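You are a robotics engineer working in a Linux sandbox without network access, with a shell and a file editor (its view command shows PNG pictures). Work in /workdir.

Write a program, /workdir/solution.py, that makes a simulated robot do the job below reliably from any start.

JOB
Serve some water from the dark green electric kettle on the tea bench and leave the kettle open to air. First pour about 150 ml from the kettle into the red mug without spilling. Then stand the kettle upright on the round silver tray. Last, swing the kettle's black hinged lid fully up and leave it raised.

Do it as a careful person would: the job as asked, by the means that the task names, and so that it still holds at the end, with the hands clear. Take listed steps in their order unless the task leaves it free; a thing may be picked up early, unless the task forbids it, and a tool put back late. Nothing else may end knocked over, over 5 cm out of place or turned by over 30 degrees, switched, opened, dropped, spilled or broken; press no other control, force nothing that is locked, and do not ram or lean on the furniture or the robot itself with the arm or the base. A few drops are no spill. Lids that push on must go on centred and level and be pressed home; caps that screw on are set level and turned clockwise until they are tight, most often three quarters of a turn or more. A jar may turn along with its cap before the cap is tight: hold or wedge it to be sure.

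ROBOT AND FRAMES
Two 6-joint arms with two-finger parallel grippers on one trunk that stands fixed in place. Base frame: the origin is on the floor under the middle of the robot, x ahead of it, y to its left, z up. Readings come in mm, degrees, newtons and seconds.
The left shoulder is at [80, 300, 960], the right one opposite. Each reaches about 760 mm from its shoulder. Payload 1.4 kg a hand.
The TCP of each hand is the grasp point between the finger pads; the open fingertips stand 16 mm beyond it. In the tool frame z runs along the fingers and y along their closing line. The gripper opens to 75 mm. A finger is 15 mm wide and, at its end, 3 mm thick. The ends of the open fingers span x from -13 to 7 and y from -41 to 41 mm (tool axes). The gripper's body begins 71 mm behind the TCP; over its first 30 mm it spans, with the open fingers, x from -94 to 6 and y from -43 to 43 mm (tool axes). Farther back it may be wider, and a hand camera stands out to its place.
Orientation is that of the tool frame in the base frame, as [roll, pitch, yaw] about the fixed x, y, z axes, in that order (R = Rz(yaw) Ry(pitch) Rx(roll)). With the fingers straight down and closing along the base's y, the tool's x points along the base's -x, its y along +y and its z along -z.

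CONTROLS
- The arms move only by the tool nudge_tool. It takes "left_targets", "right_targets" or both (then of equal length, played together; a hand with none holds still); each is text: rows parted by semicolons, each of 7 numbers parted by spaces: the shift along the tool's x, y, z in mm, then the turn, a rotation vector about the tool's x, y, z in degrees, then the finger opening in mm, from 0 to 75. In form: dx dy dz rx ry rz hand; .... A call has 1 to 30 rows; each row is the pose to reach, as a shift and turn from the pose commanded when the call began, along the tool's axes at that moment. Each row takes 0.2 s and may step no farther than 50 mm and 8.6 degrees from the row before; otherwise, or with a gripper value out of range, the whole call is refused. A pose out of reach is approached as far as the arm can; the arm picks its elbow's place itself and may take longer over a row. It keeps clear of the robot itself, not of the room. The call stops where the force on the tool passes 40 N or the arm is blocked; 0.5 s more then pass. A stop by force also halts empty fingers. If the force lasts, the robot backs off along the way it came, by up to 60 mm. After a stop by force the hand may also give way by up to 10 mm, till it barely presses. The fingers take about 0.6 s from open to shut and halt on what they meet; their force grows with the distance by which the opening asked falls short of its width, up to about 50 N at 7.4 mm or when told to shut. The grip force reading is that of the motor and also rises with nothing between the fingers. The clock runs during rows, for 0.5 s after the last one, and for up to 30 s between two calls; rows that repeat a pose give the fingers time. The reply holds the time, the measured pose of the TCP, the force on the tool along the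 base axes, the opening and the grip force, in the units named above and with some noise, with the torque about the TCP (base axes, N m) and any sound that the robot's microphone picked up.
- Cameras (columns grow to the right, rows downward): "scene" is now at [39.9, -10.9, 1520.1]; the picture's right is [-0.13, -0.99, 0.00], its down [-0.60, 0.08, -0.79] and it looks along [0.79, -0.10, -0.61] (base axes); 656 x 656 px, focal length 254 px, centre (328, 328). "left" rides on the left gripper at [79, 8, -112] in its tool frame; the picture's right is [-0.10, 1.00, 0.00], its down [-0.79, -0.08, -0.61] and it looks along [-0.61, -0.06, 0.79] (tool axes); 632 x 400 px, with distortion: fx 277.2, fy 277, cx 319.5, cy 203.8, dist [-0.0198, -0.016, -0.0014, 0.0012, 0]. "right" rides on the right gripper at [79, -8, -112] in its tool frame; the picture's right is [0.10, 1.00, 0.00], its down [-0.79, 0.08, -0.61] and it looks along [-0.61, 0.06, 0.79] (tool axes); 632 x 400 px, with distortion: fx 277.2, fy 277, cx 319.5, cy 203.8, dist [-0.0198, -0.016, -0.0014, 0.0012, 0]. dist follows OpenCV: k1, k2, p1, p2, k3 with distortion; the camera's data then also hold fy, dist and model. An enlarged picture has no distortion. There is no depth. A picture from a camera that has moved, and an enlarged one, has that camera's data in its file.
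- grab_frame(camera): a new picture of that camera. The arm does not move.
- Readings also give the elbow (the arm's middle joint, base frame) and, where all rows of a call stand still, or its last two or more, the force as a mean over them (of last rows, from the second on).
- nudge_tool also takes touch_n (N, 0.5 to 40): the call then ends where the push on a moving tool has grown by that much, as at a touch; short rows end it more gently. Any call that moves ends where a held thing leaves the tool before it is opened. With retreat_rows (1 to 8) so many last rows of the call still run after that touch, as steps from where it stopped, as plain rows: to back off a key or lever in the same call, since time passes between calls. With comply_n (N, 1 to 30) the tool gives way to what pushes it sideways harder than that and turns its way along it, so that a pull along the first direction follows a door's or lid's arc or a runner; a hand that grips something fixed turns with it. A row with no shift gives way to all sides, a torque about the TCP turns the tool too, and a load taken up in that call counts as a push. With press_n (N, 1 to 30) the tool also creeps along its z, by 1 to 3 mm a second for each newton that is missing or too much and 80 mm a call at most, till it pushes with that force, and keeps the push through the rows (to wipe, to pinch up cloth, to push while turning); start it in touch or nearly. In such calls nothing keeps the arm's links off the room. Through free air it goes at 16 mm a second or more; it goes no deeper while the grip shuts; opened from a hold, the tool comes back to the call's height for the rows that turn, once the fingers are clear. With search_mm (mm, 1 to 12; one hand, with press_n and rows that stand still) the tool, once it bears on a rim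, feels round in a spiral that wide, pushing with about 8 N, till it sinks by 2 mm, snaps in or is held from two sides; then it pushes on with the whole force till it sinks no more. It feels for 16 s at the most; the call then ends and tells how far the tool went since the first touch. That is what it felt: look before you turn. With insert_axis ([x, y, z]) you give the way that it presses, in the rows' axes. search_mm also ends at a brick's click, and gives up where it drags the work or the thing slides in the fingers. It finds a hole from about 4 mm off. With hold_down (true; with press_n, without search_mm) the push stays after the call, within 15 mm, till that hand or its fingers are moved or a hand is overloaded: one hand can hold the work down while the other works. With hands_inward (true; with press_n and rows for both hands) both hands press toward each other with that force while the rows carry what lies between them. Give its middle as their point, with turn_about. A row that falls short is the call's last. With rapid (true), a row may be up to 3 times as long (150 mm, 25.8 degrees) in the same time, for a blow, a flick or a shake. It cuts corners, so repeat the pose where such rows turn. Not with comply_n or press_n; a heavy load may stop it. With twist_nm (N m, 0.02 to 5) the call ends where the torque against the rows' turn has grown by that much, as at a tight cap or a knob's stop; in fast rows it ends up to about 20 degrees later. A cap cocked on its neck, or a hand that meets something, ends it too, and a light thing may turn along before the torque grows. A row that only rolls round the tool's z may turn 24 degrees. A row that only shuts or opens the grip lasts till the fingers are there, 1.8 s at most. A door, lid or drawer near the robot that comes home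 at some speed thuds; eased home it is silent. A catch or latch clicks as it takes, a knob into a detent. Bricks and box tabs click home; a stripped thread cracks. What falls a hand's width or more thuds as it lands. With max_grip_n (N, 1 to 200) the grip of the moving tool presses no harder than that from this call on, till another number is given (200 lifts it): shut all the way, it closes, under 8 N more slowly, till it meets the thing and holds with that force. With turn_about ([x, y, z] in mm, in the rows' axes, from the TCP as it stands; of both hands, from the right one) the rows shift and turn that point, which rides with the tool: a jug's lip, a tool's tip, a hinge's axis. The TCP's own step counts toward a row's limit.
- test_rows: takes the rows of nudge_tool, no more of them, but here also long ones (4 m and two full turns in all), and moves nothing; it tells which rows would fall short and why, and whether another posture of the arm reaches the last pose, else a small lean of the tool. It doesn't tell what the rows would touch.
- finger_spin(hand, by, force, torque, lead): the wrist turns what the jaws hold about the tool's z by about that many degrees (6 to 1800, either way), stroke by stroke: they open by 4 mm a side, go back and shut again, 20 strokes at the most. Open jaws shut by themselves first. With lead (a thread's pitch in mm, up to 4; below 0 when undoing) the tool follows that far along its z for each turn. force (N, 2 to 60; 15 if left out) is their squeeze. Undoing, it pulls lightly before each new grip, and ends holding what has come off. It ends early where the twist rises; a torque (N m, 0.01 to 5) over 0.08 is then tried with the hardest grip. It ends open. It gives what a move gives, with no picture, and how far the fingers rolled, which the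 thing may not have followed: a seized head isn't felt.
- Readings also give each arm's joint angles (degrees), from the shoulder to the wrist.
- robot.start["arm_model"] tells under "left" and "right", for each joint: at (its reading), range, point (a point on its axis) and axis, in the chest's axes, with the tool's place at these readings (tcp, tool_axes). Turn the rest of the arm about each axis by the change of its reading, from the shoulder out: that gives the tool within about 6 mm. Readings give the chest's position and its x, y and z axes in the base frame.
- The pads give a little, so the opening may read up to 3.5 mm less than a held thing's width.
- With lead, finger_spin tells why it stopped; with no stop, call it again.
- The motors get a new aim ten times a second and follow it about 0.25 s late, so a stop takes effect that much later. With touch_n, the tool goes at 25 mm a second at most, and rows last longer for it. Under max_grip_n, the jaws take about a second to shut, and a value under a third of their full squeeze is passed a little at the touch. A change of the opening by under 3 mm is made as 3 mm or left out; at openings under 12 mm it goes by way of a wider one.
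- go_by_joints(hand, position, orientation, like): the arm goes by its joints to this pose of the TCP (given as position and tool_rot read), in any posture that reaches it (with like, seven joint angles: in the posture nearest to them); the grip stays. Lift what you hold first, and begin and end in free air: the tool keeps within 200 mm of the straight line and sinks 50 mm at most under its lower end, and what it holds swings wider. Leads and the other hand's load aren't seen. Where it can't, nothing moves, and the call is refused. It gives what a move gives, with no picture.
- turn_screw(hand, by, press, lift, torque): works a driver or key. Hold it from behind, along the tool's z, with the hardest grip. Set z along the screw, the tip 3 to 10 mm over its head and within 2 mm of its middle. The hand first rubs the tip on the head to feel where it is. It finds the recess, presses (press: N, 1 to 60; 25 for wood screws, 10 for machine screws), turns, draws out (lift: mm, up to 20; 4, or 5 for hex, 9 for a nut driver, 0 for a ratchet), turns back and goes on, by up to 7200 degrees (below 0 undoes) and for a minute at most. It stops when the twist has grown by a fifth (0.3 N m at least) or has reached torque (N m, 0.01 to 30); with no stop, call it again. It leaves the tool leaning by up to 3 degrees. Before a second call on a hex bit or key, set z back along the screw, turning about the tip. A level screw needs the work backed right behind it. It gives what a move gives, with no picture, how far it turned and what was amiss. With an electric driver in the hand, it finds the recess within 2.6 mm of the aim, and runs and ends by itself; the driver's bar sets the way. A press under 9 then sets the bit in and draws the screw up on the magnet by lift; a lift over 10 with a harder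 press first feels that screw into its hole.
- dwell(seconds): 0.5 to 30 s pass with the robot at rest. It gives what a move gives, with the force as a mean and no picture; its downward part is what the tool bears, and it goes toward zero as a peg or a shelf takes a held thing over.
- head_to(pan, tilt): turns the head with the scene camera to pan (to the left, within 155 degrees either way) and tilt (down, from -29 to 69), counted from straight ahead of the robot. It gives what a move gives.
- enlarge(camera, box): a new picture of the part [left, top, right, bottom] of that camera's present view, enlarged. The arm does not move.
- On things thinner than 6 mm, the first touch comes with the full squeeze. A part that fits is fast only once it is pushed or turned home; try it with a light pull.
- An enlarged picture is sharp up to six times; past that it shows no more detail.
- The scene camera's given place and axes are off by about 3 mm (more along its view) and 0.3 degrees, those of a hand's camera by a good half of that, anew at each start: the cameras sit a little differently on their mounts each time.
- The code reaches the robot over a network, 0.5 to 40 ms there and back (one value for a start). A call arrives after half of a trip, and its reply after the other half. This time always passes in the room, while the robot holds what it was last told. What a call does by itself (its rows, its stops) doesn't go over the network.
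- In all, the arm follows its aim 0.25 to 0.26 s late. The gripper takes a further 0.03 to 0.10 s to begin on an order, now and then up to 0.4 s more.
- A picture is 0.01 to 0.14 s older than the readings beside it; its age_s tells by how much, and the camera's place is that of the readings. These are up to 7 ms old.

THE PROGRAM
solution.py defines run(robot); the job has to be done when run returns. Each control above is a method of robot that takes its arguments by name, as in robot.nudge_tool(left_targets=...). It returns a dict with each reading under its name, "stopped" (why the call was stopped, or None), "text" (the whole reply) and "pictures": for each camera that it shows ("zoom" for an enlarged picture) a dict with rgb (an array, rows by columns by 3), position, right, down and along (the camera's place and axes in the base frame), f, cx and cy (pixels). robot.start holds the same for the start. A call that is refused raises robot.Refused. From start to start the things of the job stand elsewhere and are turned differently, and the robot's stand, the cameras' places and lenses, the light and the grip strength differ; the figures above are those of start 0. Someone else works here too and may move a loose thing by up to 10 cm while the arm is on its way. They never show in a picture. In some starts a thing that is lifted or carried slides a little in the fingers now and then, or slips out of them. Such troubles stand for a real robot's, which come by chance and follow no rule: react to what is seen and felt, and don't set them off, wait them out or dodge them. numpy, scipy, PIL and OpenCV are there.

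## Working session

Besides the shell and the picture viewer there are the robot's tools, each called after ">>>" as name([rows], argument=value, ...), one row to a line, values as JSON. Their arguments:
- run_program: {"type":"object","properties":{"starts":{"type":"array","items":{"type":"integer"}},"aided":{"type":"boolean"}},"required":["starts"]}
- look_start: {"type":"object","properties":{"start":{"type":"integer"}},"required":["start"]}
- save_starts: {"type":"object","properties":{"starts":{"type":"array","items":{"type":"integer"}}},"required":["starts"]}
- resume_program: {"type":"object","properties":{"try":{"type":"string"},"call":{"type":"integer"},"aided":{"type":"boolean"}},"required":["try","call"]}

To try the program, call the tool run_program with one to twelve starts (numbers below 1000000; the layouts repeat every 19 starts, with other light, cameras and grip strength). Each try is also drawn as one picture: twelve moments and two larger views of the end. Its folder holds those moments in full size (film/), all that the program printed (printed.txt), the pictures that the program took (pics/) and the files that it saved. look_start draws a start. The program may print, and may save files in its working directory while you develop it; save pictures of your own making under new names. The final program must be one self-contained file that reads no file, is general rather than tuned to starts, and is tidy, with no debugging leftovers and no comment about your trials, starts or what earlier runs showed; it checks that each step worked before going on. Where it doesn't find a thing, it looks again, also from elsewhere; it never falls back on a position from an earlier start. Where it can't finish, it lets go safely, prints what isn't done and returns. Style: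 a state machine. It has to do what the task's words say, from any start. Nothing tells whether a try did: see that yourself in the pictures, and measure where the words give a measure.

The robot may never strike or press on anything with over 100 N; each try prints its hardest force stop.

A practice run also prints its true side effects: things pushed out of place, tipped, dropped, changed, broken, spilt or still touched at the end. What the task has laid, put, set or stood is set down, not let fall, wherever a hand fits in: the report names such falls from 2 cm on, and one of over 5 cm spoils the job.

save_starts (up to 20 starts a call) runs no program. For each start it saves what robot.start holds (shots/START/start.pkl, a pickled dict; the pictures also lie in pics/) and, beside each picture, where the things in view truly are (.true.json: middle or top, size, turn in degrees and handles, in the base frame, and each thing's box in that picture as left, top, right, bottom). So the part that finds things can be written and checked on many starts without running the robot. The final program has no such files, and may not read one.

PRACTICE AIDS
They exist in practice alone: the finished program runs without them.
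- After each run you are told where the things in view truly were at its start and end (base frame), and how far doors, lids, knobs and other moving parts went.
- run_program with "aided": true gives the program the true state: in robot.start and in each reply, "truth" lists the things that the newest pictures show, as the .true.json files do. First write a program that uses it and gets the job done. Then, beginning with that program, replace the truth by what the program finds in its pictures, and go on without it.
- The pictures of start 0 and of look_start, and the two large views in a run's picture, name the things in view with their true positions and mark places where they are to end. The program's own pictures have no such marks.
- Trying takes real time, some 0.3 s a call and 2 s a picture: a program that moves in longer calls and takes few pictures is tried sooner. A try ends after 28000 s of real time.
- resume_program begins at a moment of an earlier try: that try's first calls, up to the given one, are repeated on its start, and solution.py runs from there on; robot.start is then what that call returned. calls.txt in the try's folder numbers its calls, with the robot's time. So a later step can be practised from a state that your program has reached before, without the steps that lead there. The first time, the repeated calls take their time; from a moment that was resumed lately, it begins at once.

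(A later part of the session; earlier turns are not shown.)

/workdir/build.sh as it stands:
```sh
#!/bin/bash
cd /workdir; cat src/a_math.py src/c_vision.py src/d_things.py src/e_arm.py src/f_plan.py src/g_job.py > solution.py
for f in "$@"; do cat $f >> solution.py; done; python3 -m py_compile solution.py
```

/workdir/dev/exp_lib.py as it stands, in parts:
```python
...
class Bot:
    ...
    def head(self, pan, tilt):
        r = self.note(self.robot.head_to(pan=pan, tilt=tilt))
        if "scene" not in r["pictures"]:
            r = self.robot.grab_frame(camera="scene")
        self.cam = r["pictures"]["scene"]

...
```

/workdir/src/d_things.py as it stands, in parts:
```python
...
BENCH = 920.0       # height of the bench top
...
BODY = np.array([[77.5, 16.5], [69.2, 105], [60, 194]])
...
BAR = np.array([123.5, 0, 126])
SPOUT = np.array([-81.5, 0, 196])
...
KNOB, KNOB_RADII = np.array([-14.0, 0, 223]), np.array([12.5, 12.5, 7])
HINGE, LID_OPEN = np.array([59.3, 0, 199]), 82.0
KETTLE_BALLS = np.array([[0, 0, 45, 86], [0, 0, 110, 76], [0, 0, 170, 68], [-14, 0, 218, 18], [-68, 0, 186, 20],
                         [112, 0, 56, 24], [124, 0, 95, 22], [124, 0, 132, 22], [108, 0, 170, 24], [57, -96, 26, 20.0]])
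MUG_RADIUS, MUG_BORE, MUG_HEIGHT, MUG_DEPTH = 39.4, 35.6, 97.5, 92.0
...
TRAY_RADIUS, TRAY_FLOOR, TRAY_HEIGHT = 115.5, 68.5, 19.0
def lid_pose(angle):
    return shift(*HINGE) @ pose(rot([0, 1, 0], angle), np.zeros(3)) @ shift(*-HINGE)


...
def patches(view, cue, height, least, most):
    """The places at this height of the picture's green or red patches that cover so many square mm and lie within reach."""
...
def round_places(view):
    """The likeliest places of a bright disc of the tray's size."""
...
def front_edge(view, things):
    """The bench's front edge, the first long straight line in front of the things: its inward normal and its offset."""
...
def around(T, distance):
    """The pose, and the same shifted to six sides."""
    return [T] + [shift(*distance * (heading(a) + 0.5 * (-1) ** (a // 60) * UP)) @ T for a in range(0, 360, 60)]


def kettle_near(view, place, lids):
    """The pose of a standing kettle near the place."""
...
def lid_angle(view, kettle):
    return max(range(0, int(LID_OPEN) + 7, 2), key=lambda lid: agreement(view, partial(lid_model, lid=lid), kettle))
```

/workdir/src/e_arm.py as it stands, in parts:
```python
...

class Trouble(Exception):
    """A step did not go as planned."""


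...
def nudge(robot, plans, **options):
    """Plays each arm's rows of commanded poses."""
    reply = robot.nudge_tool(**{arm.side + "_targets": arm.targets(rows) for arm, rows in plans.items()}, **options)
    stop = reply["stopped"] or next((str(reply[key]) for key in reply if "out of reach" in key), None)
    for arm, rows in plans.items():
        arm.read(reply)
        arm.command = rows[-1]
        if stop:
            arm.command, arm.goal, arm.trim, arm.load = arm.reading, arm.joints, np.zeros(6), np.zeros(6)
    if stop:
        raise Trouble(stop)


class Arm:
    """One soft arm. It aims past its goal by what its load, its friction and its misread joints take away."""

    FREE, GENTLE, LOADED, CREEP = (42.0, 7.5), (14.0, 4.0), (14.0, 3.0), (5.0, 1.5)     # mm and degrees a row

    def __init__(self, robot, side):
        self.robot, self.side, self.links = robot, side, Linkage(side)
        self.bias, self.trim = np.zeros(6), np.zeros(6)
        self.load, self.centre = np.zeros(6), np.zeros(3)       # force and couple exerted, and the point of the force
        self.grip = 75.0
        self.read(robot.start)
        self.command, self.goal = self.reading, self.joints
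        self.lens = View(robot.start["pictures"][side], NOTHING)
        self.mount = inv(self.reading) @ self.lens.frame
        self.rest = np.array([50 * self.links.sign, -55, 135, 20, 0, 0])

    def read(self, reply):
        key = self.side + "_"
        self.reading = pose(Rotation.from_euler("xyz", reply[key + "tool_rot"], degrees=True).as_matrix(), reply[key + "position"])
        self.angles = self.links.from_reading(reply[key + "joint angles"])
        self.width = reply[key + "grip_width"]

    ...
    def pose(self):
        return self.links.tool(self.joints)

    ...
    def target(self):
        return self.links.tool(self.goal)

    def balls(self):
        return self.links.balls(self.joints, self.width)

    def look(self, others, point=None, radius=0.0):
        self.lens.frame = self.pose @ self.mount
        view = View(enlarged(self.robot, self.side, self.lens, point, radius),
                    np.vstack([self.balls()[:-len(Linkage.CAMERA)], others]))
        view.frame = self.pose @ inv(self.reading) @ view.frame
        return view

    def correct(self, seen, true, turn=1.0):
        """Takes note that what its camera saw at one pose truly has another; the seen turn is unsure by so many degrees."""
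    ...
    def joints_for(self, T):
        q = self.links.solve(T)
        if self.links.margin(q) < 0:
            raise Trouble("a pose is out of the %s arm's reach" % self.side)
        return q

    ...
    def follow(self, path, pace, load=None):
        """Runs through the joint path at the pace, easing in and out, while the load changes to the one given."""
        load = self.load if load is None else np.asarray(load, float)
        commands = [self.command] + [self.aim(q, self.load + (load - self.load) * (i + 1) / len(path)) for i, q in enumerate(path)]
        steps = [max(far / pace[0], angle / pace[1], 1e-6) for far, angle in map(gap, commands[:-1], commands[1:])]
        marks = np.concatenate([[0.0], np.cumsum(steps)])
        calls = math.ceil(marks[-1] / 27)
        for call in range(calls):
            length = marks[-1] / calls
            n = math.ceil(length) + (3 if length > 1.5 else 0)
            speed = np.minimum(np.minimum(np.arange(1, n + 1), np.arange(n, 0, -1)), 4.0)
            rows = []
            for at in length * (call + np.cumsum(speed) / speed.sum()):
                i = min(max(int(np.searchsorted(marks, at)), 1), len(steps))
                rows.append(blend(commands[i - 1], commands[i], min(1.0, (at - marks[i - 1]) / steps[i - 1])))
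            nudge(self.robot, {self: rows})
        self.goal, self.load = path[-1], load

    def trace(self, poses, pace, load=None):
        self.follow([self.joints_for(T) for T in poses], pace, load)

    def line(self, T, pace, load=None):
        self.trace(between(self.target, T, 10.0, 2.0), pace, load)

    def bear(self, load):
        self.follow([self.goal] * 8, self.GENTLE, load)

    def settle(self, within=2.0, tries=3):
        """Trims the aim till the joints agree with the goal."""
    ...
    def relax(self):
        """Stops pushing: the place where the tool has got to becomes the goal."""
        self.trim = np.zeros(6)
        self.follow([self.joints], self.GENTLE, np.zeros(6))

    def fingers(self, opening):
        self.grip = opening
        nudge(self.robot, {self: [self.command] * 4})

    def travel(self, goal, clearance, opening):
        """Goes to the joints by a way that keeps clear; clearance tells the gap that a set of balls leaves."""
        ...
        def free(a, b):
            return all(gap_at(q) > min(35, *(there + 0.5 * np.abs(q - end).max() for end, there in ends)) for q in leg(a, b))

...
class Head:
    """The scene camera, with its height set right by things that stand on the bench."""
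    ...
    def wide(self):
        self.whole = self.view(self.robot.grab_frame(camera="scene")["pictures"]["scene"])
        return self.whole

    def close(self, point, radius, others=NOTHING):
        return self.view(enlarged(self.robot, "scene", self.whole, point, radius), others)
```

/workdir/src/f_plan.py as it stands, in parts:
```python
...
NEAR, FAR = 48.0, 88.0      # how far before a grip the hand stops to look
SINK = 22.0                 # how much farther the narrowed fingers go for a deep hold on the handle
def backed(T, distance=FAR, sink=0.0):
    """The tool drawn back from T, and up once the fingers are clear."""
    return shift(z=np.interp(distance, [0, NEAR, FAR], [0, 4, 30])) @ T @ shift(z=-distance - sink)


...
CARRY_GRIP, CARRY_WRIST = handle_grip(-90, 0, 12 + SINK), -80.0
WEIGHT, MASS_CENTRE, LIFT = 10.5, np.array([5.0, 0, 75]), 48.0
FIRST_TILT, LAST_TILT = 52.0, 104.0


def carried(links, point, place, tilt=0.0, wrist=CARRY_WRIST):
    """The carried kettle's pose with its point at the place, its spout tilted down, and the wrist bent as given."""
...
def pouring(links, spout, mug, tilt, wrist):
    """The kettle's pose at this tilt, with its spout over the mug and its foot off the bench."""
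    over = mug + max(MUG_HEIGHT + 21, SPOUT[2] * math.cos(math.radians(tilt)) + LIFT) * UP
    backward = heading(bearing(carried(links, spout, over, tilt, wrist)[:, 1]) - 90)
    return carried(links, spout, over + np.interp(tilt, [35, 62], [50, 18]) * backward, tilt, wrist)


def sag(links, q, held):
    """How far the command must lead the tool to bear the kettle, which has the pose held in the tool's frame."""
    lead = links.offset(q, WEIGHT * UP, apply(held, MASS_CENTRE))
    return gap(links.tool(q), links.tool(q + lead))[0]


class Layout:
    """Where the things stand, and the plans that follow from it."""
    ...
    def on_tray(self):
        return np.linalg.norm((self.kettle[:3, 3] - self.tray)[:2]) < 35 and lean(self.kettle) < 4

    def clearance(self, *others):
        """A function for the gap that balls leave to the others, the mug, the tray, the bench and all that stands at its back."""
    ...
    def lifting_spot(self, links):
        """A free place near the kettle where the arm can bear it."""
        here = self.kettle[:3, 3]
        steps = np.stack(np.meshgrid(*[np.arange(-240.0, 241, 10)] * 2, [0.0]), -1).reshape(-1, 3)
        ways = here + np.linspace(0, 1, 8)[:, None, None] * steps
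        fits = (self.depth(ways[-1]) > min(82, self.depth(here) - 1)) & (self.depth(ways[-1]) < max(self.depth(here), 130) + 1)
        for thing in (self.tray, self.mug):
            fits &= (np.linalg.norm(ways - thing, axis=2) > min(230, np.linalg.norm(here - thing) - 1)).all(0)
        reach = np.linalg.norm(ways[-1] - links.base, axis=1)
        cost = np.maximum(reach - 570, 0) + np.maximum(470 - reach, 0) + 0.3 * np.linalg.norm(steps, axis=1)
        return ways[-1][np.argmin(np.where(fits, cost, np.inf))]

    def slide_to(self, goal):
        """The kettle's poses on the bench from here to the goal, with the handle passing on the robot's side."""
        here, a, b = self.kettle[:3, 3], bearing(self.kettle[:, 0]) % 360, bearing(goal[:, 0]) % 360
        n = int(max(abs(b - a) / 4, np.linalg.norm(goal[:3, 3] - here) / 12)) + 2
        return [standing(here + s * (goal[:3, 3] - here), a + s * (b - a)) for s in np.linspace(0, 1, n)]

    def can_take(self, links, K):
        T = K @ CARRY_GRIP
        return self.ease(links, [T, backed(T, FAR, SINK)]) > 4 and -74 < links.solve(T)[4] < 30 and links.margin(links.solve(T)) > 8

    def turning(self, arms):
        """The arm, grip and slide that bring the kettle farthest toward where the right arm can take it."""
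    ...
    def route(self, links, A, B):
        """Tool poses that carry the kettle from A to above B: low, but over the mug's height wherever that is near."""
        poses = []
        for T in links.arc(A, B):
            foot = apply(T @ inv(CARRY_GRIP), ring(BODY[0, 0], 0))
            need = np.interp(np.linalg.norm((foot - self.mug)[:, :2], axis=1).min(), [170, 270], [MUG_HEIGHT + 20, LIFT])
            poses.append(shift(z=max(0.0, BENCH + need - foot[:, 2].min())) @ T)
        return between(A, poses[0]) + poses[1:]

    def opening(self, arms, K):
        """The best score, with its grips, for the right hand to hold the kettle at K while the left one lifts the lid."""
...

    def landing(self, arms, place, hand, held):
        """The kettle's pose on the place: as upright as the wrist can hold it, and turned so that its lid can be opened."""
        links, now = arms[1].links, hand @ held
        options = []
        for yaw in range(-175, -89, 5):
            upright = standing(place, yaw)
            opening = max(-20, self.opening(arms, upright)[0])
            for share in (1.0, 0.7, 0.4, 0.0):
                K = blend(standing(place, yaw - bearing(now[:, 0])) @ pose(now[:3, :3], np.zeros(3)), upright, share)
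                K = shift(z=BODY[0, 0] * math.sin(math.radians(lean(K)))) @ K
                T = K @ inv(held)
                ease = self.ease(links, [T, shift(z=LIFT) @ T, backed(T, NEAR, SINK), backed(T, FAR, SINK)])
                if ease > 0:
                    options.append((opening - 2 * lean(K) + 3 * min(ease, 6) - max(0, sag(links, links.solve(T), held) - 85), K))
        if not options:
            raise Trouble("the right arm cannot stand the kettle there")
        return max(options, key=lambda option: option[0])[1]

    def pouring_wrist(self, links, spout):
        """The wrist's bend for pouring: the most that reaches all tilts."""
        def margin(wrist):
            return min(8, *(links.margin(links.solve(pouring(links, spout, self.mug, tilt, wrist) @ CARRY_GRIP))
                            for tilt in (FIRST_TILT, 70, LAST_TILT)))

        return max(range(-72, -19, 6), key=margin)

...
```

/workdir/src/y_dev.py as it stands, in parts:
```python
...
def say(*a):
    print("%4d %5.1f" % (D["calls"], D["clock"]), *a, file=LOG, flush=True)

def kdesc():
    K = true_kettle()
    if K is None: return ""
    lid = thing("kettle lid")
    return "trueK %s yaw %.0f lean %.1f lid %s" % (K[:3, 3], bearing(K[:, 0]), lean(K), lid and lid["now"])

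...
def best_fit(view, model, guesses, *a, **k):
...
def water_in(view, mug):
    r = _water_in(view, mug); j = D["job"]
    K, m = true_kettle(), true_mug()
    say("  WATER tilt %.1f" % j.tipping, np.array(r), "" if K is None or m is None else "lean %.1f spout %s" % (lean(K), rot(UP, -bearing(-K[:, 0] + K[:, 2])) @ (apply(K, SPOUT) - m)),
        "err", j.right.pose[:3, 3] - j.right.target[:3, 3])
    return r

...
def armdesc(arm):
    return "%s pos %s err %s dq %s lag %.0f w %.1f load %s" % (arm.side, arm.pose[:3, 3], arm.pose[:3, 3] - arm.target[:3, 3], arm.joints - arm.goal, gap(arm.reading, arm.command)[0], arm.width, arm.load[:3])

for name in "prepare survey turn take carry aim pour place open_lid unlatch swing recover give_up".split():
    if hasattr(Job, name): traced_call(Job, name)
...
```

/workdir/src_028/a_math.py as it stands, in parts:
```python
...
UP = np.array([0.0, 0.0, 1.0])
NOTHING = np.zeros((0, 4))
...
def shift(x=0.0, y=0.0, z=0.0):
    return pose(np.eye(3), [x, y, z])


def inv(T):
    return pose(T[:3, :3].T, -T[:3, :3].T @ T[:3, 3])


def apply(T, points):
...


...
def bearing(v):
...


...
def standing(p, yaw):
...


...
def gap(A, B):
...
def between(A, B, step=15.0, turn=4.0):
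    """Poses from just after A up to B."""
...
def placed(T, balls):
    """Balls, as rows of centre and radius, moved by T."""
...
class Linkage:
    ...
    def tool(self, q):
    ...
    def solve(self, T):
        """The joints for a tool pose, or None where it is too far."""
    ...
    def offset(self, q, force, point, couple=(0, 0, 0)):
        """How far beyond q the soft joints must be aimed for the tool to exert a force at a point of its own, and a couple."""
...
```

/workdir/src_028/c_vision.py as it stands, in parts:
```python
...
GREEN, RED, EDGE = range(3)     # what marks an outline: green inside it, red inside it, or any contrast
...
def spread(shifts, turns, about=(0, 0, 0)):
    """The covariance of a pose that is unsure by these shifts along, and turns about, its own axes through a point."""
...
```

```bash
cd /workdir; rm -rf src_034; cp -r src src_034; python3 - <<'E'
import re
def sub(f,a,b):
    s=open(f).read(); assert s.count(a)==1,(f,a,s.count(a)); open(f,'w').write(s.replace(a,b))
e='src/e_arm.py'
sub(e,'''FREE, GENTLE, LOADED, CREEP = (42.0, 7.5), (14.0, 4.0), (14.0, 3.0), (5.0, 1.5) ''','''FREE, GENTLE, LOADED, CREEP = (42.0, 7.5), (14.0, 4.0), (18.0, 3.0), (5.0, 1.5) ''')
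sub(e,'''        """Runs through the joint path at the pace, easing in and out, while the load changes to the one given."""
        load = self.load if load is None else np.asarray(load, float)
        commands = [self.command] + [self.aim(q, self.load + (load - self.load) * (i + 1) / len(path)) for i, q in enumerate(path)]
''','''        """Runs through the joint path at the pace, easing in and out. A load is taken up before the path, or given up after it."""
        load = self.load if load is None else load
        ramp = np.linspace(self.load, load, 5)[1:] if (load != self.load).any() else []
        if load[2] > self.load[2]:
            stages = [(self.goal, part) for part in ramp] + [(q, load) for q in path]
        else:
            stages = [(q, self.load) for q in path] + [(path[-1], part) for part in ramp]
        commands = [self.command] + [self.aim(*stage) for stage in stages]
''')
sub(e,'''    def bear(self, load):
        self.follow([self.goal] * 8, self.GENTLE, load)

''','')
sub(e,'''        self.follow([self.joints], self.GENTLE, np.zeros(6))''','''        self.follow([self.joints], self.GENTLE, NO_LOAD)''')
sub(e,'''arm.reading, arm.joints, np.zeros(6), np.zeros(6)''','''arm.reading, arm.joints, np.zeros(6), NO_LOAD''')
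sub(e,'''self.load, self.centre = np.zeros(6), np.zeros(3)       #''','''self.load, self.centre = NO_LOAD, np.zeros(3)           #''')
sub(e,'''class Trouble(Exception):''','''NO_LOAD = np.zeros(6)


class Trouble(Exception):''')
f='src/f_plan.py'
sub(f,'''def sag(links, q, held):
    """How far the command must lead the tool to bear the kettle, which has the pose held in the tool's frame."""
    lead = links.offset(q, WEIGHT * UP, apply(held, MASS_CENTRE))
    return gap(links.tool(q), links.tool(q + lead))[0]
''','''def sag(links, q, held, weight=WEIGHT):
    """How far the command must lead the tool to bear the kettle, which has the pose held in the tool's frame."""
    lead = links.offset(q, weight * UP, apply(held, MASS_CENTRE))
    return gap(links.tool(q), links.tool(q + lead))[0]


def tug(K, pull):
    """The loads of the left hand, which pulls the knob of the kettle at K, and of the right one, which keeps the kettle standing."""
    back, hinge = K[:3, 0], K[:3, 1]
    down, across = max(0.0, pull - 4), pull / 4
    couple = 0.014 * pull + 0.1235 * down - 0.117 * across + 0.15
    return np.r_[pull * UP - across * back, 0.5 * hinge], np.r_[across * back - down * UP, -couple * hinge]
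''')
sub(f,'''FIRST_TILT, LAST_TILT = 52.0, 104.0
''','''FIRST_TILT, LAST_TILT = 52.0, 104.0
EASY_SAG = 70.0             # an arm that ends a move much farther than this below its aim counts as blocked
''')
sub(f,'''        here = self.kettle[:3, 3]
        steps = np.stack''','''        here = self.kettle[:3, 3]
        if np.linalg.norm(here - self.tray) < TRAY_RADIUS + BODY[0, 0]:
            return here
        steps = np.stack''')
sub(f,'''        return between(A, poses[0]) + poses[1:]''','''        return poses''')
sub(f,'''    def landing(self, arms, place, hand, held):
        """The kettle's pose on the place: as upright as the wrist can hold it, and turned so that its lid can be opened."""
        links, now = arms[1].links, hand @ held
''','''    def landing(self, arms, held):
        """The kettle's pose on the tray: as upright as the wrist can hold it, and turned so that its lid can be opened."""
        links, now, place = arms[1].links, CARRY_GRIP @ held, self.tray + 4 * UP
''')
sub(f,'''- max(0, sag(links, links.solve(T), held) - 85), K))''','''- max(0, sag(links, links.solve(T), held) - 85) / 3, K))''')
E
cat > src/g_job.py <<'E'

# ---------------------------------------------------------------- the job

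SERVING, ML_PER_DEGREE = 150.0, 21.0
OPENING = 52.0


class Job:
    """A state machine. Each state does one step, checks it, and returns the next state."""

    def __init__(self, robot):
        self.robot = robot
        self.left, self.right = self.arms = Arm(robot, "left"), Arm(robot, "right")
        self.head, self.layout = Head(robot, self.arms), Layout()
        self.engaged = {}           # the arms whose fingers are at the kettle, and how deep
        self.held = None            # the kettle's pose in the right tool's frame, while it is carried
        self.tipping = None         # the kettle's tilt, while its spout is over the mug
        self.wrist = CARRY_WRIST
        self.water = 0.0            # ml seen in the mug
        self.poured = self.lid_touched = self.unlatched = False
        self.troubles = self.rounds = 0

    def run(self):
        state = self.prepare
        while state:
            try:
                state = state()
            except (Trouble, self.robot.Refused) as trouble:
                print("Trouble in %s: %s" % (state.__name__, trouble))
                self.troubles += 1
                state = self.recover if self.troubles < 9 else self.give_up if self.troubles < 12 else None
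        print("\n".join("Not done: " + step for step in self.steps_left()) or "Done: about %.0f ml poured." % self.water)

    def steps_left(self):
        layout = self.layout
        steps = {"pouring the water into the mug": self.water > SERVING - 20,
                 "standing the kettle on the tray": self.held is None and layout.kettle is not None and layout.on_tray(),
                 "raising the lid": layout.lid > LID_OPEN - 7}
        return [step for step, done in steps.items() if not done]

    # ------------------------------------------------------------ states

    def prepare(self):
        for arm in self.arms:
            arm.follow(list(np.linspace(arm.goal, arm.rest, 30)[1:]), Arm.FREE)
        return self.survey

    def survey(self):
        """Finds the things anew, with the hands clear, and chooses the next step by what it sees."""
        layout = self.layout
        kettle = mug = tray = None
        for pan, tilt in ((0, 45), (22, 40), (-22, 40), (0, 58)):
            self.robot.head_to(pan=pan, tilt=tilt)
            self.head.wide()
            kettle = self.find_kettle() if kettle is None else kettle
            mug = self.find_mug() if mug is None else mug
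            tray = self.find_tray() if tray is None else tray
            if kettle is not None and mug is not None and tray is not None:
                break
        else:
            raise Trouble("the kettle, the mug and the tray are not all to be seen")
        layout.kettle, layout.mug, layout.tray = kettle, mug, tray
        layout.edge = layout.edge or front_edge(self.head.whole, [kettle[:3, 3], mug, tray])
        self.rounds += 1
        if self.rounds > 16 or self.troubles > 6:
            return None
        if not (self.poured and layout.on_tray()):
            return self.take if layout.can_take(self.right.links, kettle) else self.turn
        if layout.lid > LID_OPEN - 7:
            return None
        return self.swing if self.unlatched or layout.lid > 10 else self.unlatch

    def turn(self):
        """Slides the kettle round on the bench so that the right hand can take it."""
        arm, grip, path = self.layout.turning(self.arms)
        self.grasp(arm, grip)
        self.slide(arm, grip, path)
        self.let_go(arm)
        self.park(arm)
        return self.survey

    def take(self):
        right, layout = self.right, self.layout
        self.grasp(right, CARRY_GRIP, SINK)
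        self.slide(right, CARRY_GRIP, layout.slide_to(carried(right.links, np.zeros(3), layout.lifting_spot(right.links))))
        self.held = inv(CARRY_GRIP)
        if self.poured:
            return self.place
        self.haul(self.before_mug(), 1)
        return self.carry

    def carry(self):
        """Brings the kettle, tilted but not yet pouring, above the place from which it pours."""
        right = self.right
        self.mug_moved()
        right.trace(self.layout.route(right.links, right.target, self.before_mug()), Arm.LOADED, self.load())
        right.settle(5)
        return self.aim

    def aim(self):
        """Sets the left camera where it sees into the mug, and lines it up by the mug."""
        left, right, layout = self.left, self.right, self.layout
        tools = [right.target] + [self.tipped(layout.mug, tilt) for tilt in (FIRST_TILT, 75, 100)]
        others = np.vstack([right.links.balls(right.joints_for(T), right.width) for T in tools])
        viewpoint = layout.viewpoint(left, [T @ self.held for T in tools[1:]], np.vstack([others, self.kettle_balls()]))
        left.travel(viewpoint, layout.clearance(right.balls(), self.kettle_balls()), 0.0)
        left.settle()
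        if self.mug_moved():
            self.park(left)
            return self.carry
        mug, mouth = shift(*layout.mug), shift(z=MUG_HEIGHT)
        view = left.look(right.balls())
        reds = sorted(patches(view, RED, BENCH + 45, 1500, 14000), key=lambda place: np.linalg.norm(place - layout.mug))
        view = left.look(right.balls(), (reds + [layout.mug])[0], 130)
        seen = self.mug_in(view, [shift(*place[:2], BENCH) for place in reds[:1]] + around(mug, 30))
        left.correct(seen @ mouth, mug @ mouth, 10.0)
        left.follow([viewpoint], Arm.GENTLE)
        return self.pour

    def pour(self):
        """Tilts in steps that cannot overfill the mug, keeping the spout over it, till the mug holds the serving."""
        left, right, layout = self.left, self.right, self.layout
        mug, in_hand, place = shift(*layout.mug), self.held, layout.mug
        self.tipping = FIRST_TILT
        right.line(self.tipped(place, self.tipping), Arm.LOADED)
        right.settle(3)
        for _ in range(120):
            mouth = apply(mug, MUG_HEIGHT * UP)
            view = left.look(right.balls(), (mouth + apply(right.pose @ in_hand, [-20, 0, 160])) / 2, 160)
            mug = self.mug_in(view, around(mug, 25))
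            kettle = best_fit(view, kettle_model, around(right.pose @ in_hand, 25), spread(10, 3, SPOUT))
            if kettle is None:
                raise Trouble("the kettle is not seen over the mug")
            in_hand = inv(right.pose) @ kettle
            view.balls = np.vstack([view.balls, placed(kettle, KETTLE_BALLS[2:4])])
            least, most = water_in(view, mug)
            self.water = max(self.water, least)
            if self.water > SERVING - 6 or self.tipping >= LAST_TILT:
                break
            wanted = apply(right.target @ self.held, SPOUT) - place - MUG_HEIGHT * UP
            miss = wanted - (apply(kettle, SPOUT) - apply(mug, MUG_HEIGHT * UP))
            place = place + 0.8 * miss
            step = max(min(8, 60 - self.tipping), np.clip(0.75 * (SERVING - most) / ML_PER_DEGREE, 0.3, 2))
            self.tip(place, self.tipping + step * (np.linalg.norm(miss) < 9))
            if self.tipping > 60:
                right.read(self.robot.dwell(seconds=2.5))
        self.poured = True
        self.tip(place, FIRST_TILT)
        self.tipping = None
        self.park(left)
        return self.place

    def place(self):
        right, layout = self.right, self.layout
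        self.tray_moved()
        self.haul(shift(z=LIFT) @ layout.landing(self.arms, self.held) @ inv(self.held), -1)
        if self.tray_moved():
            return self.place
        self.set_down(layout.landing(self.arms, self.held))
        self.park(right)
        return self.survey

    def unlatch(self):
        """Tugs at the knob, harder each time, while the right hand holds the kettle down, till the lid comes free."""
        left, right, K = self.left, self.right, self.layout.kettle
        hold, knob = self.lid_grips()
        self.grasp(right, hold, SINK)
        self.grasp(left, lid_pose(self.layout.lid) @ knob)
        left.centre, right.centre = apply(inv(knob), KNOB), np.array([0, 0, -12 - SINK])
        self.lid_touched, pull = True, 0.0
        for most in (5, 12, 16, 20, 24, 28, 32):
            pulls = np.r_[np.linspace(pull, most, 11)[1:], [most] * 6, np.linspace(most, 3, 11)[1:]]
            nudge(self.robot, {arm: [arm.aim(arm.goal, tug(K, pull)[i]) for pull in pulls] for i, arm in enumerate(self.arms)})
            pull = pulls[-1]
            self.unlatched = left.pose[2, 3] > left.target[2, 3] + 15
            if self.unlatched:
                break
        left.line(shift(z=8 * self.unlatched) @ left.target, Arm.CREEP)
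        self.release()
        if not self.unlatched:
            raise Trouble("the lid does not come free")
        return self.survey

    def swing(self):
        """Leads the unlatched lid by its knob round the hinge, up to its stop."""
        left, layout = self.left, self.layout
        knob = self.lid_grips()[1]
        self.grasp(left, lid_pose(layout.lid) @ knob)
        K = left.target @ inv(lid_pose(layout.lid) @ knob)
        for angle in (min(layout.lid + 25, LID_OPEN), LID_OPEN + 10):
            left.trace([K @ lid_pose(a) @ knob for a in np.linspace(layout.lid, angle, 16)], Arm.GENTLE)
            if apply(inv(K), left.pose[:3, 3])[2] < KNOB[2] + 10:
                self.unlatched = False
                raise Trouble("the lid does not rise")
            layout.lid = min(angle, LID_OPEN)
        self.let_go(left, 46.0)
        self.park(left)
        return self.survey

    def recover(self):
        """Goes on with the kettle if it is still in the hand; else clears the hands and looks again."""
        self.poured = self.poured or self.water > SERVING - 20
        if self.held is None or self.right.width < 12:
            self.held = self.tipping = None
            self.release()
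            return self.survey
        if self.tipping is not None:
            self.tip_back()
        self.park(self.left)
        return self.place if self.poured or self.troubles > 4 else self.carry

    def give_up(self):
        """Stands the kettle where it last stood, and lets go."""
        if self.held is not None and self.right.width >= 12:
            self.set_down(self.layout.kettle)
        self.held = None
        self.release()

    # ------------------------------------------------------------ looking

    def find_kettle(self):
        for place in patches(self.head.whole, GREEN, BENCH + 85, 3000, 60000)[:3]:
            view = self.head.close(place + 40 * UP, 240)
            kettle = kettle_near(view, place, (0.0, LID_OPEN) if self.lid_touched else (0.0,))
            if kettle is None:
                continue
            if self.lid_touched:
                self.layout.lid = lid_angle(view, kettle)
            if self.layout.kettle is None:
                self.head.rise += BENCH - kettle[2, 3]
                self.head.whole.frame[2, 3] += BENCH - kettle[2, 3]
                kettle[2, 3] = BENCH
            return standing(kettle[:3, 3], bearing(kettle[:, 0]))

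    def find_mug(self):
        for place in patches(self.head.whole, RED, BENCH + 45, 1500, 14000)[:4]:
            view = self.head.close(place, 130, self.kettle_balls())
            mug = best_fit(view, mug_model, around(shift(*place[:2], BENCH), 15), spread([20, 20, 6], [0.3, 0.3, 0.01]))
            if mug is not None:
                return np.r_[mug[:2, 3], BENCH]

    def find_tray(self):
        for place in round_places(self.head.whole):
            view = self.head.close(place, 170, self.kettle_balls())
            tray = best_fit(view, tray_model, [shift(*place[:2], BENCH)], spread([12, 12, 1], [0.3, 0.3, 0.01]))
            if tray is not None:
                return np.r_[tray[:2, 3], BENCH]

    def mug_moved(self):
        self.head.wide()
        before, now = self.layout.mug, self.find_mug()
        if now is not None and np.linalg.norm(now - before) > 12:
            self.layout.mug = now
        return self.layout.mug is not before

    def tray_moved(self):
        self.head.wide()
        before, now = self.layout.tray, self.find_tray()
        if now is not None and np.linalg.norm(now - before) > 8:
            self.layout.tray = now
        return self.layout.tray is not before

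    def mug_in(self, view, guesses):
        mug = best_fit(view, mug_model, guesses, spread(20, [2, 2, 0.01], MUG_HEIGHT * UP))
        if mug is None:
            raise Trouble("the left camera does not see the mug")
        return mug

    def kettle_balls(self):
        if self.held is not None:
            return placed(self.right.pose @ self.held, KETTLE_BALLS)
        return NOTHING if self.layout.kettle is None else self.layout.kettle_balls()

    def check_load(self):
        """Sees that the kettle hangs in the hand, and how."""
        believed = self.right.pose @ self.held
        view = self.head.close(apply(believed, 110 * UP), 200)
        kettle = best_fit(view, partial(kettle_model, lid=self.layout.lid), around(believed, 15), spread(10, 4, BAR))
        if kettle is None or self.right.width < 12:
            raise Trouble("the kettle is not seen in the hand")
        self.held = inv(self.right.pose) @ kettle
        self.right.centre = apply(self.held, MASS_CENTRE)

    # ------------------------------------------------------------ handling

    def other(self, arm):
        return self.right if arm is self.left else self.left

    def load(self):
        return np.r_[(WEIGHT - self.water / 100) * UP, 0, 0, 0]

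    def spout(self):
        """Where the spout is, in the frame of a kettle held just as planned."""
        return apply(CARRY_GRIP @ self.held, SPOUT)

    def tipped(self, mug, tilt):
        return pouring(self.right.links, self.spout(), mug, tilt, self.wrist) @ CARRY_GRIP

    def before_mug(self):
        self.wrist = self.layout.pouring_wrist(self.right.links, self.spout())
        return self.tipped(self.layout.mug, FIRST_TILT)

    def tip(self, mug, tilt):
        tilts = np.linspace(self.tipping, tilt, int(abs(tilt - self.tipping) / 2) + 2)[1:]
        self.right.trace([self.tipped(mug, t) for t in tilts], Arm.CREEP if tilt >= self.tipping else Arm.LOADED, self.load())
        self.tipping = tilt

    def tip_back(self):
        self.tip(self.layout.mug, FIRST_TILT)
        self.tipping = None

    def lid_grips(self):
        score, hold, knob = self.layout.opening(self.arms, self.layout.kettle)
        if score < 0:
            raise Trouble("the hands cannot get at the lid")
        return hold, knob

    def grasp(self, arm, grip, sink=0.0):
        """Takes the kettle by the grip, lining the hand up by its camera on the way."""
        layout, others = self.layout, self.other(arm).balls()
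        K, model = layout.kettle, partial(kettle_model, lid=layout.lid)
        arm.travel(arm.joints_for(backed(K @ grip, FAR, sink)), layout.clearance(layout.kettle_balls(), others), OPENING)
        for distance, scatter, limit in ((FAR, 15, 45), (NEAR, 5, 15)):
            arm.line(backed(K @ grip, distance, sink), Arm.GENTLE)
            arm.settle()
            seen = best_fit(arm.look(others), model, around(K, scatter), spread(scatter, 1 + scatter / 8, BAR))
            if seen is None or gap(K @ grip, seen @ grip)[0] > limit:
                raise Trouble("the kettle is not where it was")
            arm.correct(seen @ grip, K @ grip)
        self.engaged[arm] = sink
        arm.line(backed(K @ grip, 0, sink), Arm.GENTLE)
        arm.settle()
        if sink:
            arm.fingers(31.0)
            arm.line(K @ grip, Arm.GENTLE)
            arm.settle(3, 1)
        arm.fingers(0.0)
        if not 14 < arm.width < 32:
            raise Trouble("the %s hand holds %.0f mm" % (arm.side, arm.width))
        arm.relax()

    def slide(self, arm, grip, path):
        """Slides the kettle over the bench, bearing a part of its weight."""
        arm.centre = apply(inv(grip), MASS_CENTRE)
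        share = min(0.75, EASY_SAG / max(sag(arm.links, arm.joints_for(K @ grip), inv(grip)) for K in path))
        arm.trace([K @ grip for K in path], Arm.GENTLE, share * self.load())
        self.layout.kettle = standing(np.r_[(arm.pose @ inv(grip))[:2, 3], BENCH], bearing((arm.pose @ inv(grip))[:, 0]))

    def haul(self, goal, order):
        """Carries the kettle toward the goal, to the first (order 1) or last (-1) place where it is easy to bear, and looks at it."""
        right, load = self.right, self.load()
        way = [right.joints_for(T) for T in self.layout.route(right.links, right.target, goal)]
        rest = min(range(len(way))[::order], key=lambda i: max(EASY_SAG, sag(right.links, way[i], self.held, load[2])))
        right.follow(way[:rest + 1], Arm.LOADED, load)
        right.settle(5)
        self.check_load()

    def set_down(self, K):
        right, T = self.right, K @ inv(self.held)
        right.trace(self.layout.route(right.links, right.target, shift(z=LIFT) @ T) + between(shift(z=LIFT) @ T, T), Arm.GENTLE, NO_LOAD)
        self.layout.kettle, self.held = standing(K[:3, 3], bearing(K[:, 0])), None
        self.let_go(right)

    def let_go(self, arm, opening=36.0):
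        if arm.grip < arm.width:
            arm.relax()
        arm.fingers(max(arm.grip, opening))
        T, sink = arm.target, self.engaged.pop(arm)
        arm.trace([backed(T, distance, sink) for distance in np.linspace(0, FAR, 10)], Arm.GENTLE)

    def park(self, arm):
        arm.travel(arm.rest, self.layout.clearance(self.kettle_balls(), self.other(arm).balls()), arm.grip)

    def release(self):
        """Takes both hands off the kettle and out of the way."""
        for arm in self.arms:
            if arm in self.engaged:
                self.let_go(arm)
        if self.layout.kettle is not None:
            for arm in self.arms:
                self.park(arm)


def run(robot):
    Job(robot).run()
E
sed -i 's/"prepare survey turn take carry aim pour place open_lid unlatch swing recover give_up"/"prepare survey turn take carry aim pour place unlatch swing recover give_up"/' src/y_dev.py
cat >> src/y_dev.py <<'E'

_nudge = nudge
def nudge(robot, plans, **o):
    try:
        _nudge(robot, plans, **o)
    finally:
        if len(plans) > 1: say("  TUG", *[armdesc(a) for a in plans], kdesc())
E
./build.sh src/y_dev.py
```

```text
(no output)
```

>>> run_program(starts=[0,3,7], aided=true)

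```text
start 0: the program ran to its end; ended at 344 s after 229 calls; force stops 0; side effects: none; picture: runs/035_start0/film.png
truly, at the start (base frame, mm): kettle middle [564.0, 151.0, 1018.0], turned -174.0 degrees; mug middle [613.0, -351.0, 969.0], turned 30.0 degrees; serving tray top [531.0, -153.0, 922.0], turned 94.0 degrees; kettle lid middle [592.0, 153.0, 1119.0], turned to -0.0 degrees (shut 0.0, open 82.0); kettle switch middle [531.0, 245.0, 942.0], turned to -0.0 degrees (shut 0.0, open 14.0); serving tray middle [531.0, -153.0, 930.0], turned 94.0 degrees; tokens drawer middle [628.0, -430.0, 764.0], slid to 0.0 (shut 0.0, open 336.0); spoons drawer middle [628.0, 21.0, 764.0], slid to 0.0 (shut 0.0, open 336.0)
truly, at the end (base frame, mm): kettle middle [518.0, -181.0, 1022.0], turned -127.0 degrees; mug middle [613.0, -351.0, 969.0], turned 30.0 degrees; kettle lid middle [505.0, -198.0, 1180.0], turned to 81.9 degrees (shut 0.0, open 82.0); kettle switch middle [427.0, -141.0, 946.0], turned to 0.0 degrees (shut 0.0, open 14.0)
truly, parts that move: kettle lid turns from 0 (shut) to 82 (open) degrees: -0 at the start, -0 to 82 on the way, 81.9 at the end; kettle switch turns from 0 (shut) to 14 (open) degrees: -0 at the start, -0 to -0 on the way, 0 at the end; tokens drawer slides from 0 (shut) to 336 (open) mm: 0 at the start, 0 to 0 on the way, 0 at the end; spoons drawer slides from 0 (shut) to 336 (open) mm: 0 at the start, 0 to 0 on the way, 0 at the end; coffee plate dial turns from 0 (shut) to 160 (open) degrees: 0 at the start, 0 to 0 on the way, 0 at the end
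Done: about 145 ml poured.

start 3: the program ran to its end; ended at 86 s after 81 calls; force stops 0; side effects: kettle tipped; kettle is still touched; picture: runs/035_start3/film.png
truly, at the start (base frame, mm): kettle middle [595.0, 215.0, 1018.0], turned -179.0 degrees; mug middle [638.0, -206.0, 969.0], turned -165.0 degrees; serving tray top [611.0, -8.0, 922.0], turned 88.0 degrees; kettle lid middle [623.0, 214.0, 1119.0], turned to -0.0 degrees (shut 0.0, open 82.0); kettle switch middle [569.0, 311.0, 942.0], turned to -0.0 degrees (shut 0.0, open 14.0); tokens drawer middle [628.0, -230.0, 764.0], slid to 0.0 (shut 0.0, open 336.0); spoons drawer middle [628.0, 221.0, 764.0], slid to 0.0 (shut 0.0, open 336.0); serving tray middle [611.0, -8.0, 930.0], turned 88.0 degrees
truly, at the end (base frame, mm): kettle middle [589.0, -19.0, 1065.0], turned -138.0 degrees; mug middle [638.0, -206.0, 969.0], turned -165.0 degrees; serving tray top [611.0, -9.0, 922.0], turned 88.0 degrees; kettle lid middle [661.0, 24.0, 1127.0], turned to -0.0 degrees (shut 0.0, open 82.0); kettle switch middle [476.0, 24.0, 1031.0], turned to -0.0 degrees (shut 0.0, open 14.0); serving tray middle [611.0, -9.0, 930.0], turned 88.0 degrees; tea glass middle [760.0, -280.0, 966.0], turned 150.0 degrees; coffee pot middle [849.0, -39.0, 972.0], turned -80.0 degrees; coffee pot middle [848.0, -165.0, 978.0], turned -85.0 degrees; tokens drawer middle [628.0, -230.0, 764.0], slid to 0.0 (shut 0.0, open 336.0); steel jug middle [893.0, -306.0, 980.0], turned -160.0 degrees
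truly, parts that move: kettle lid turns from 0 (shut) to 82 (open) degrees: -0 at the start, -0 to -0 on the way, -0 at the end; kettle switch turns from 0 (shut) to 14 (open) degrees: -0 at the start, -0 to -0 on the way, -0 at the end; tokens drawer slides from 0 (shut) to 336 (open) mm: 0 at the start, 0 to 0 on the way, 0 at the end; spoons drawer slides from 0 (shut) to 336 (open) mm: 0 at the start, 0 to 0 on the way, 0 at the end
Trouble in take: stopped in row 21 (right hand): the arm was blocked; the commanded pose is now the measured one
Trouble in carry: a pose is out of the right arm's reach
Trouble in carry: a pose is out of the right arm's reach
Trouble in carry: a pose is out of the right arm's reach
Trouble in carry: a pose is out of the right arm's reach
Trouble in place: a pose is out of the right arm's reach
Trouble in place: a pose is out of the right arm's reach
Trouble in place: a pose is out of the right arm's reach
Trouble in place: a pose is out of the right arm's reach
Trouble in give_up: a pose is out of the right arm's reach
Trouble in give_up: a pose is out of the right arm's reach
Trouble in give_up: a pose is out of the right arm's reach
Not done: pouring the water into the mug
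Not done: standing the kettle on the tray
Not done: raising the lid

start 7: the program ran to its end; ended at 338 s after 219 calls; force stops 0; side effects: none; picture: runs/035_start7/film.png
truly, at the start (base frame, mm): kettle middle [525.0, 274.0, 1018.0], turned -178.0 degrees; mug middle [599.0, -282.0, 969.0], turned 17.0 degrees; serving tray top [650.0, -60.0, 922.0], turned 0.0 degrees; kettle lid middle [553.0, 274.0, 1119.0], turned to -0.0 degrees (shut 0.0, open 82.0); kettle switch middle [497.0, 370.0, 942.0], turned to -0.0 degrees (shut 0.0, open 14.0); tokens drawer middle [628.0, -330.0, 764.0], slid to 0.0 (shut 0.0, open 336.0); spoons drawer middle [628.0, 121.0, 764.0], slid to 0.0 (shut 0.0, open 336.0); saucer middle [770.0, 280.0, 928.0], turned -115.0 degrees; serving tray middle [650.0, -60.0, 930.0], turned 0.0 degrees
truly, at the end (base frame, mm): kettle middle [633.0, -85.0, 1022.0], turned -122.0 degrees; mug middle [599.0, -282.0, 969.0], turned 17.0 degrees; kettle lid middle [622.0, -104.0, 1180.0], turned to 81.8 degrees (shut 0.0, open 82.0)
truly, parts that move: kettle lid turns from 0 (shut) to 82 (open) degrees: -0 at the start, -0 to 82 on the way, 81.8 at the end; kettle switch turns from 0 (shut) to 14 (open) degrees: -0 at the start, -0 to -0 on the way, 0 at the end; tokens drawer slides from 0 (shut) to 336 (open) mm: 0 at the start, 0 to 0 on the way, 0 at the end; spoons drawer slides from 0 (shut) to 336 (open) mm: 0 at the start, 0 to 0 on the way, 0 at the end; sugar plunger slides from 0 (shut) to 12 (open) mm: -0 at the start, -0 to -0 on the way, -0 at the end; tea plunger slides from 0 (shut) to 12 (open) mm: -0 at the start, -0 to -0 on the way, -0 at the end; coffee plunger slides from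 0 (shut) to 12 (open) mm: -0 at the start, -0 to -0 on the way, -0 at the end
Done: about 147 ml poured.
```

```bash
cd /workdir; grep -v "kettle_near body\|correct" runs/035_start3/log.txt | sed -E 's/ +/ /g; s/\[ /[/g' | cut -c1-210 | sed -n '28,75p'
```

```text
 28 42.6 mv left pos [398.1 137.7 1206.3] err [0.7 -1.3 -0.9] dq [-0.2 0.7 -0.8 0.8 0.4 -0.3] lag 2 w 36.0 load [0. 0. 0.] 
 29 46.0 mv left pos [230.2 500.6 1129.6] err [0.7 -1.4 1.6] dq [-0.3 0.4 -1. 1.1 0.1 -0.4] lag 3 w 36.0 load [0. 0. 0.] 
 29 46.0 == survey trueK [554.9 190.1 920. ] yaw -107 lean 0.0 lid -0.0
 32 47.0 fit kettle_near kettle 450/514 n1 [552.9 193.6 919.8] moved 9/2.6 vs true [-2.5 3. -0.9] [-0.4 0.3 -0.6]
 33 47.0 fit find_mug mug 190/205 n1 [646.3 -199. 927.1] moved 13/0.4 vs true [-10.5 1.9 7.1]
 34 47.0 fit find_tray tray 195/196 n1 [607.6 -8.1 921.3] moved 4/0.4 
 34 47.0 == take trueK [554.9 190.1 920. ] yaw -107 lean 0.0 lid -0.0
 35 53.0 mv right pos [438.7 51.2 1185.6] err [0.6 -3.7 0.4] dq [-0.3 -0.6 0.5 0.6 0.1 0.3] lag 3 w 52.0 load [0. 0. 0.] 
 36 54.7 mv right pos [444. 96.5 1077.7] err [0.5 -2. 2. ] dq [-0.2 -0.6 0.1 1.5 0.2 1.1] lag 3 w 52.0 load [0. 0. 0.] 
 37 55.4 mv right pos [444. 96.7 1078.1] err [0.6 -1.9 2.3] dq [-0.2 -0.6 0.1 1.3 0.2 1.1] lag 3 w 52.0 load [0. 0. 0.] 
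 38 56.1 mv right pos [443.6 97.4 1079.1] err [0.1 -1.1 3.3] dq [-0.1 -0.5 0.2 -0.1 0.1 0.2] lag 5 w 52.0 load [0. 0. 0.] 
 39 56.9 mv right pos [443.9 98.2 1075.3] err [0.5 -0.3 -0.5] dq [-0.1 -0.1 0.1 0.4 0.2 0.2] lag 4 w 52.0 load [0. 0. 0.] 
 40 56.9 fit grasp kettle 170/211 n2 [537.5 196.9 934. ] moved 21/3.2 vs true [-17.2 4.5 11.8] [-2.6 1. -2.2]
 41 58.7 mv right pos [477.4 88.6 1049.4] err [-4.2 2. -0.4] dq [0.6 0.2 -0.1 -0.5 -0.6 -1.5] lag 5 w 52.0 load [0. 0. 0.] 
 42 59.5 mv right pos [481.4 87.1 1047.8] err [-0.2 0.6 -2. ] dq [0.1 0.3 -0.4 0.8 -0.3 0.7] lag 3 w 52.0 load [0. 0. 0.] 
 43 60.2 mv right pos [481.6 87.4 1048.8] err [-0. 0.8 -1. ] dq [0.1 0.3 -0.6 0.9 -0.3 0.7] lag 3 w 52.0 load [0. 0. 0.] 
 44 60.2 fit grasp kettle 148/184 n1 [555. 192. 920.8] moved 3/3.4 vs true [-6.7 2.1 -1.2] [-0.7 0.9 -3.7]
 45 62.2 mv right pos [526.2 71.5 1047.4] err [-1.2 -0.7 1.6] dq [0.1 -0.4 0.9 -1.7 0. -0.9] lag 5 w 52.0 load [0. 0. 0.] trueK [554.9 190.1 920. ] yaw -107 lean 0.0 lid -0.0
 46 63.0 mv right pos [526.5 72.7 1047.2] err [-0.9 0.5 1.4] dq [0.1 -0.3 -0. 0.6 0. 0.6] lag 6 w 52.0 load [0. 0. 0.] trueK [554.9 190.1 920. ] yaw -107 lean 0.0 lid -0.0
 47 64.5 fingers 31.0 right pos [526.7 72.8 1046.4] err [-0.7 0.6 0.6] dq [0.1 -0.2 -0. 0.5 0. 0.6] lag 6 w 30.9 load [0. 0. 0.] trueK [554.9 190.1 920. ] yaw -107 lean 0.0 lid -0.0
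 48 66.0 mv right pos [545. 68.7 1044.4] err [-3.4 3.1 -1.4] dq [0.4 -0.2 0.7 -0.3 0.2 -0.1] lag 8 w 30.9 load [0. 0. 0.] trueK [555.7 190.1 920.2] yaw -106 lean 0.3 lid -0.0
 49 66.8 mv right pos [546.5 69.1 1043. ] err [-1.8 3.5 -2.7] dq [0.3 0.3 -0.3 1. 0.1 0.5] lag 9 w 30.9 load [0. 0. 0.] trueK [555.7 188.9 920. ] yaw -106 lean 0.1 lid -0.0
 50 68.3 fingers 0.0 right pos [546.5 66.3 1043. ] err [-1.9 0.7 -2.7] dq [0.2 0.3 -0.5 1.6 -0. -1.7] lag 8 w 22.6 load [0. 0. 0.] trueK [558.1 190.2 920. ] yaw -106 lean 0.0 lid -0.0
 51 69.0 mv right pos [545.4 66. 1041.9] err [-1.1 -0.3 -1.1] dq [0.1 0. 0. 0.5 0. -1.1] lag 1 w 22.2 load [0. 0. 0.] trueK [558.1 190.2 920. ] yaw -106 lean 0.0 lid -0.0
 52 71.9 mv right pos [515.7 61.6 1047.1] err [3.3 -5.6 1.4] dq [-0.6 -0.1 -0.4 1.1 -0.2 0.1] lag 56 w 22.0 load [0. 0. 6.7] trueK [546.1 180.1 920.1] yaw -114 lean 0.2 lid -0.0
 53 77.2 STOPPED stopped in row 21 (right hand): the arm was blocked; the commanded pose is now the measured one
 53 77.2 == recover trueK [549.6 -35.8 970.5] yaw -140 lean 38.6 lid -0.0
 54 77.9 mv left pos [229.8 501.3 1128.4] err [0.3 -0.7 0.4] dq [-0.2 0.5 -0.9 1.1 0.2 -0.4] lag 1 w 36.0 load [0. 0. 0.] 
 54 77.9 == carry trueK [551.9 -31. 969.9] yaw -138 lean 38.1 lid -0.0
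 56 77.9 fit find_mug mug 174/185 n1 [643.5 -198.1 928.9] moved 11/0.2 vs true [-13.3 2.9 8.9]
 56 77.9 == recover trueK [552.3 -31. 970.3] yaw -138 lean 37.8 lid None
 57 78.8 mv left pos [229.8 501.3 1128.4] err [0.3 -0.7 0.4] dq [-0.2 0.5 -0.9 1.1 0.2 -0.4] lag 1 w 36.0 load [0. 0. 0.] 
 57 78.8 == carry trueK [551.8 -31.4 970.3] yaw -139 lean 38.2 lid None
 59 78.8 fit find_mug mug 175/185 n1 [643.9 -198.1 928.6] moved 11/0.1 vs true [-12.9 2.8 8.6]
 59 78.8 == recover trueK [551.8 -31.4 970.3] yaw -139 lean 38.2 lid None
 60 79.8 mv left pos [229.8 501.3 1128.4] err [0.3 -0.7 0.4] dq [-0.2 0.5 -0.9 1.1 0.2 -0.4] lag 1 w 36.0 load [0. 0. 0.] 
 60 79.8 == carry trueK [551.8 -31.4 970.3] yaw -139 lean 38.2 lid None
 62 79.8 fit find_mug mug 174/185 n1 [643.4 -198. 928.9] moved 11/0.2 vs true [-13.5 2.9 8.9]
 62 79.8 == recover trueK [551.8 -31.4 970.3] yaw -139 lean 38.2 lid None
 63 80.7 mv left pos [229.8 501.3 1128.4] err [0.3 -0.7 0.4] dq [-0.2 0.5 -0.9 1.1 0.2 -0.4] lag 1 w 36.0 load [0. 0. 0.] 
 63 80.7 == carry trueK [552. -30.8 970.3] yaw -138 lean 38.0 lid None
 65 80.7 fit find_mug mug 176/185 n1 [643.5 -198.1 928.8] moved 11/0.2 vs true [-13.3 2.9 8.8]
 65 80.7 == recover trueK [552. -30.8 970.3] yaw -138 lean 38.0 lid None
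 66 81.6 mv left pos [229.8 501.3 1128.4] err [0.3 -0.7 0.4] dq [-0.2 0.5 -0.9 1.1 0.2 -0.4] lag 1 w 36.0 load [0. 0. 0.] 
 66 81.6 == place trueK [552.2 -30.8 970.3] yaw -138 lean 38.0 lid None
 68 81.6 fit find_tray tray 28/74 n1 FAIL [627.2 -132.6 920.2] moved 20/0.1 
 69 81.6 fit find_tray tray 69/69 n1 [608. -7.6 920.1] moved 8/0.2 
 69 81.6 == recover trueK [552.2 -30.8 970.3] yaw -138 lean 38.0 lid None
```

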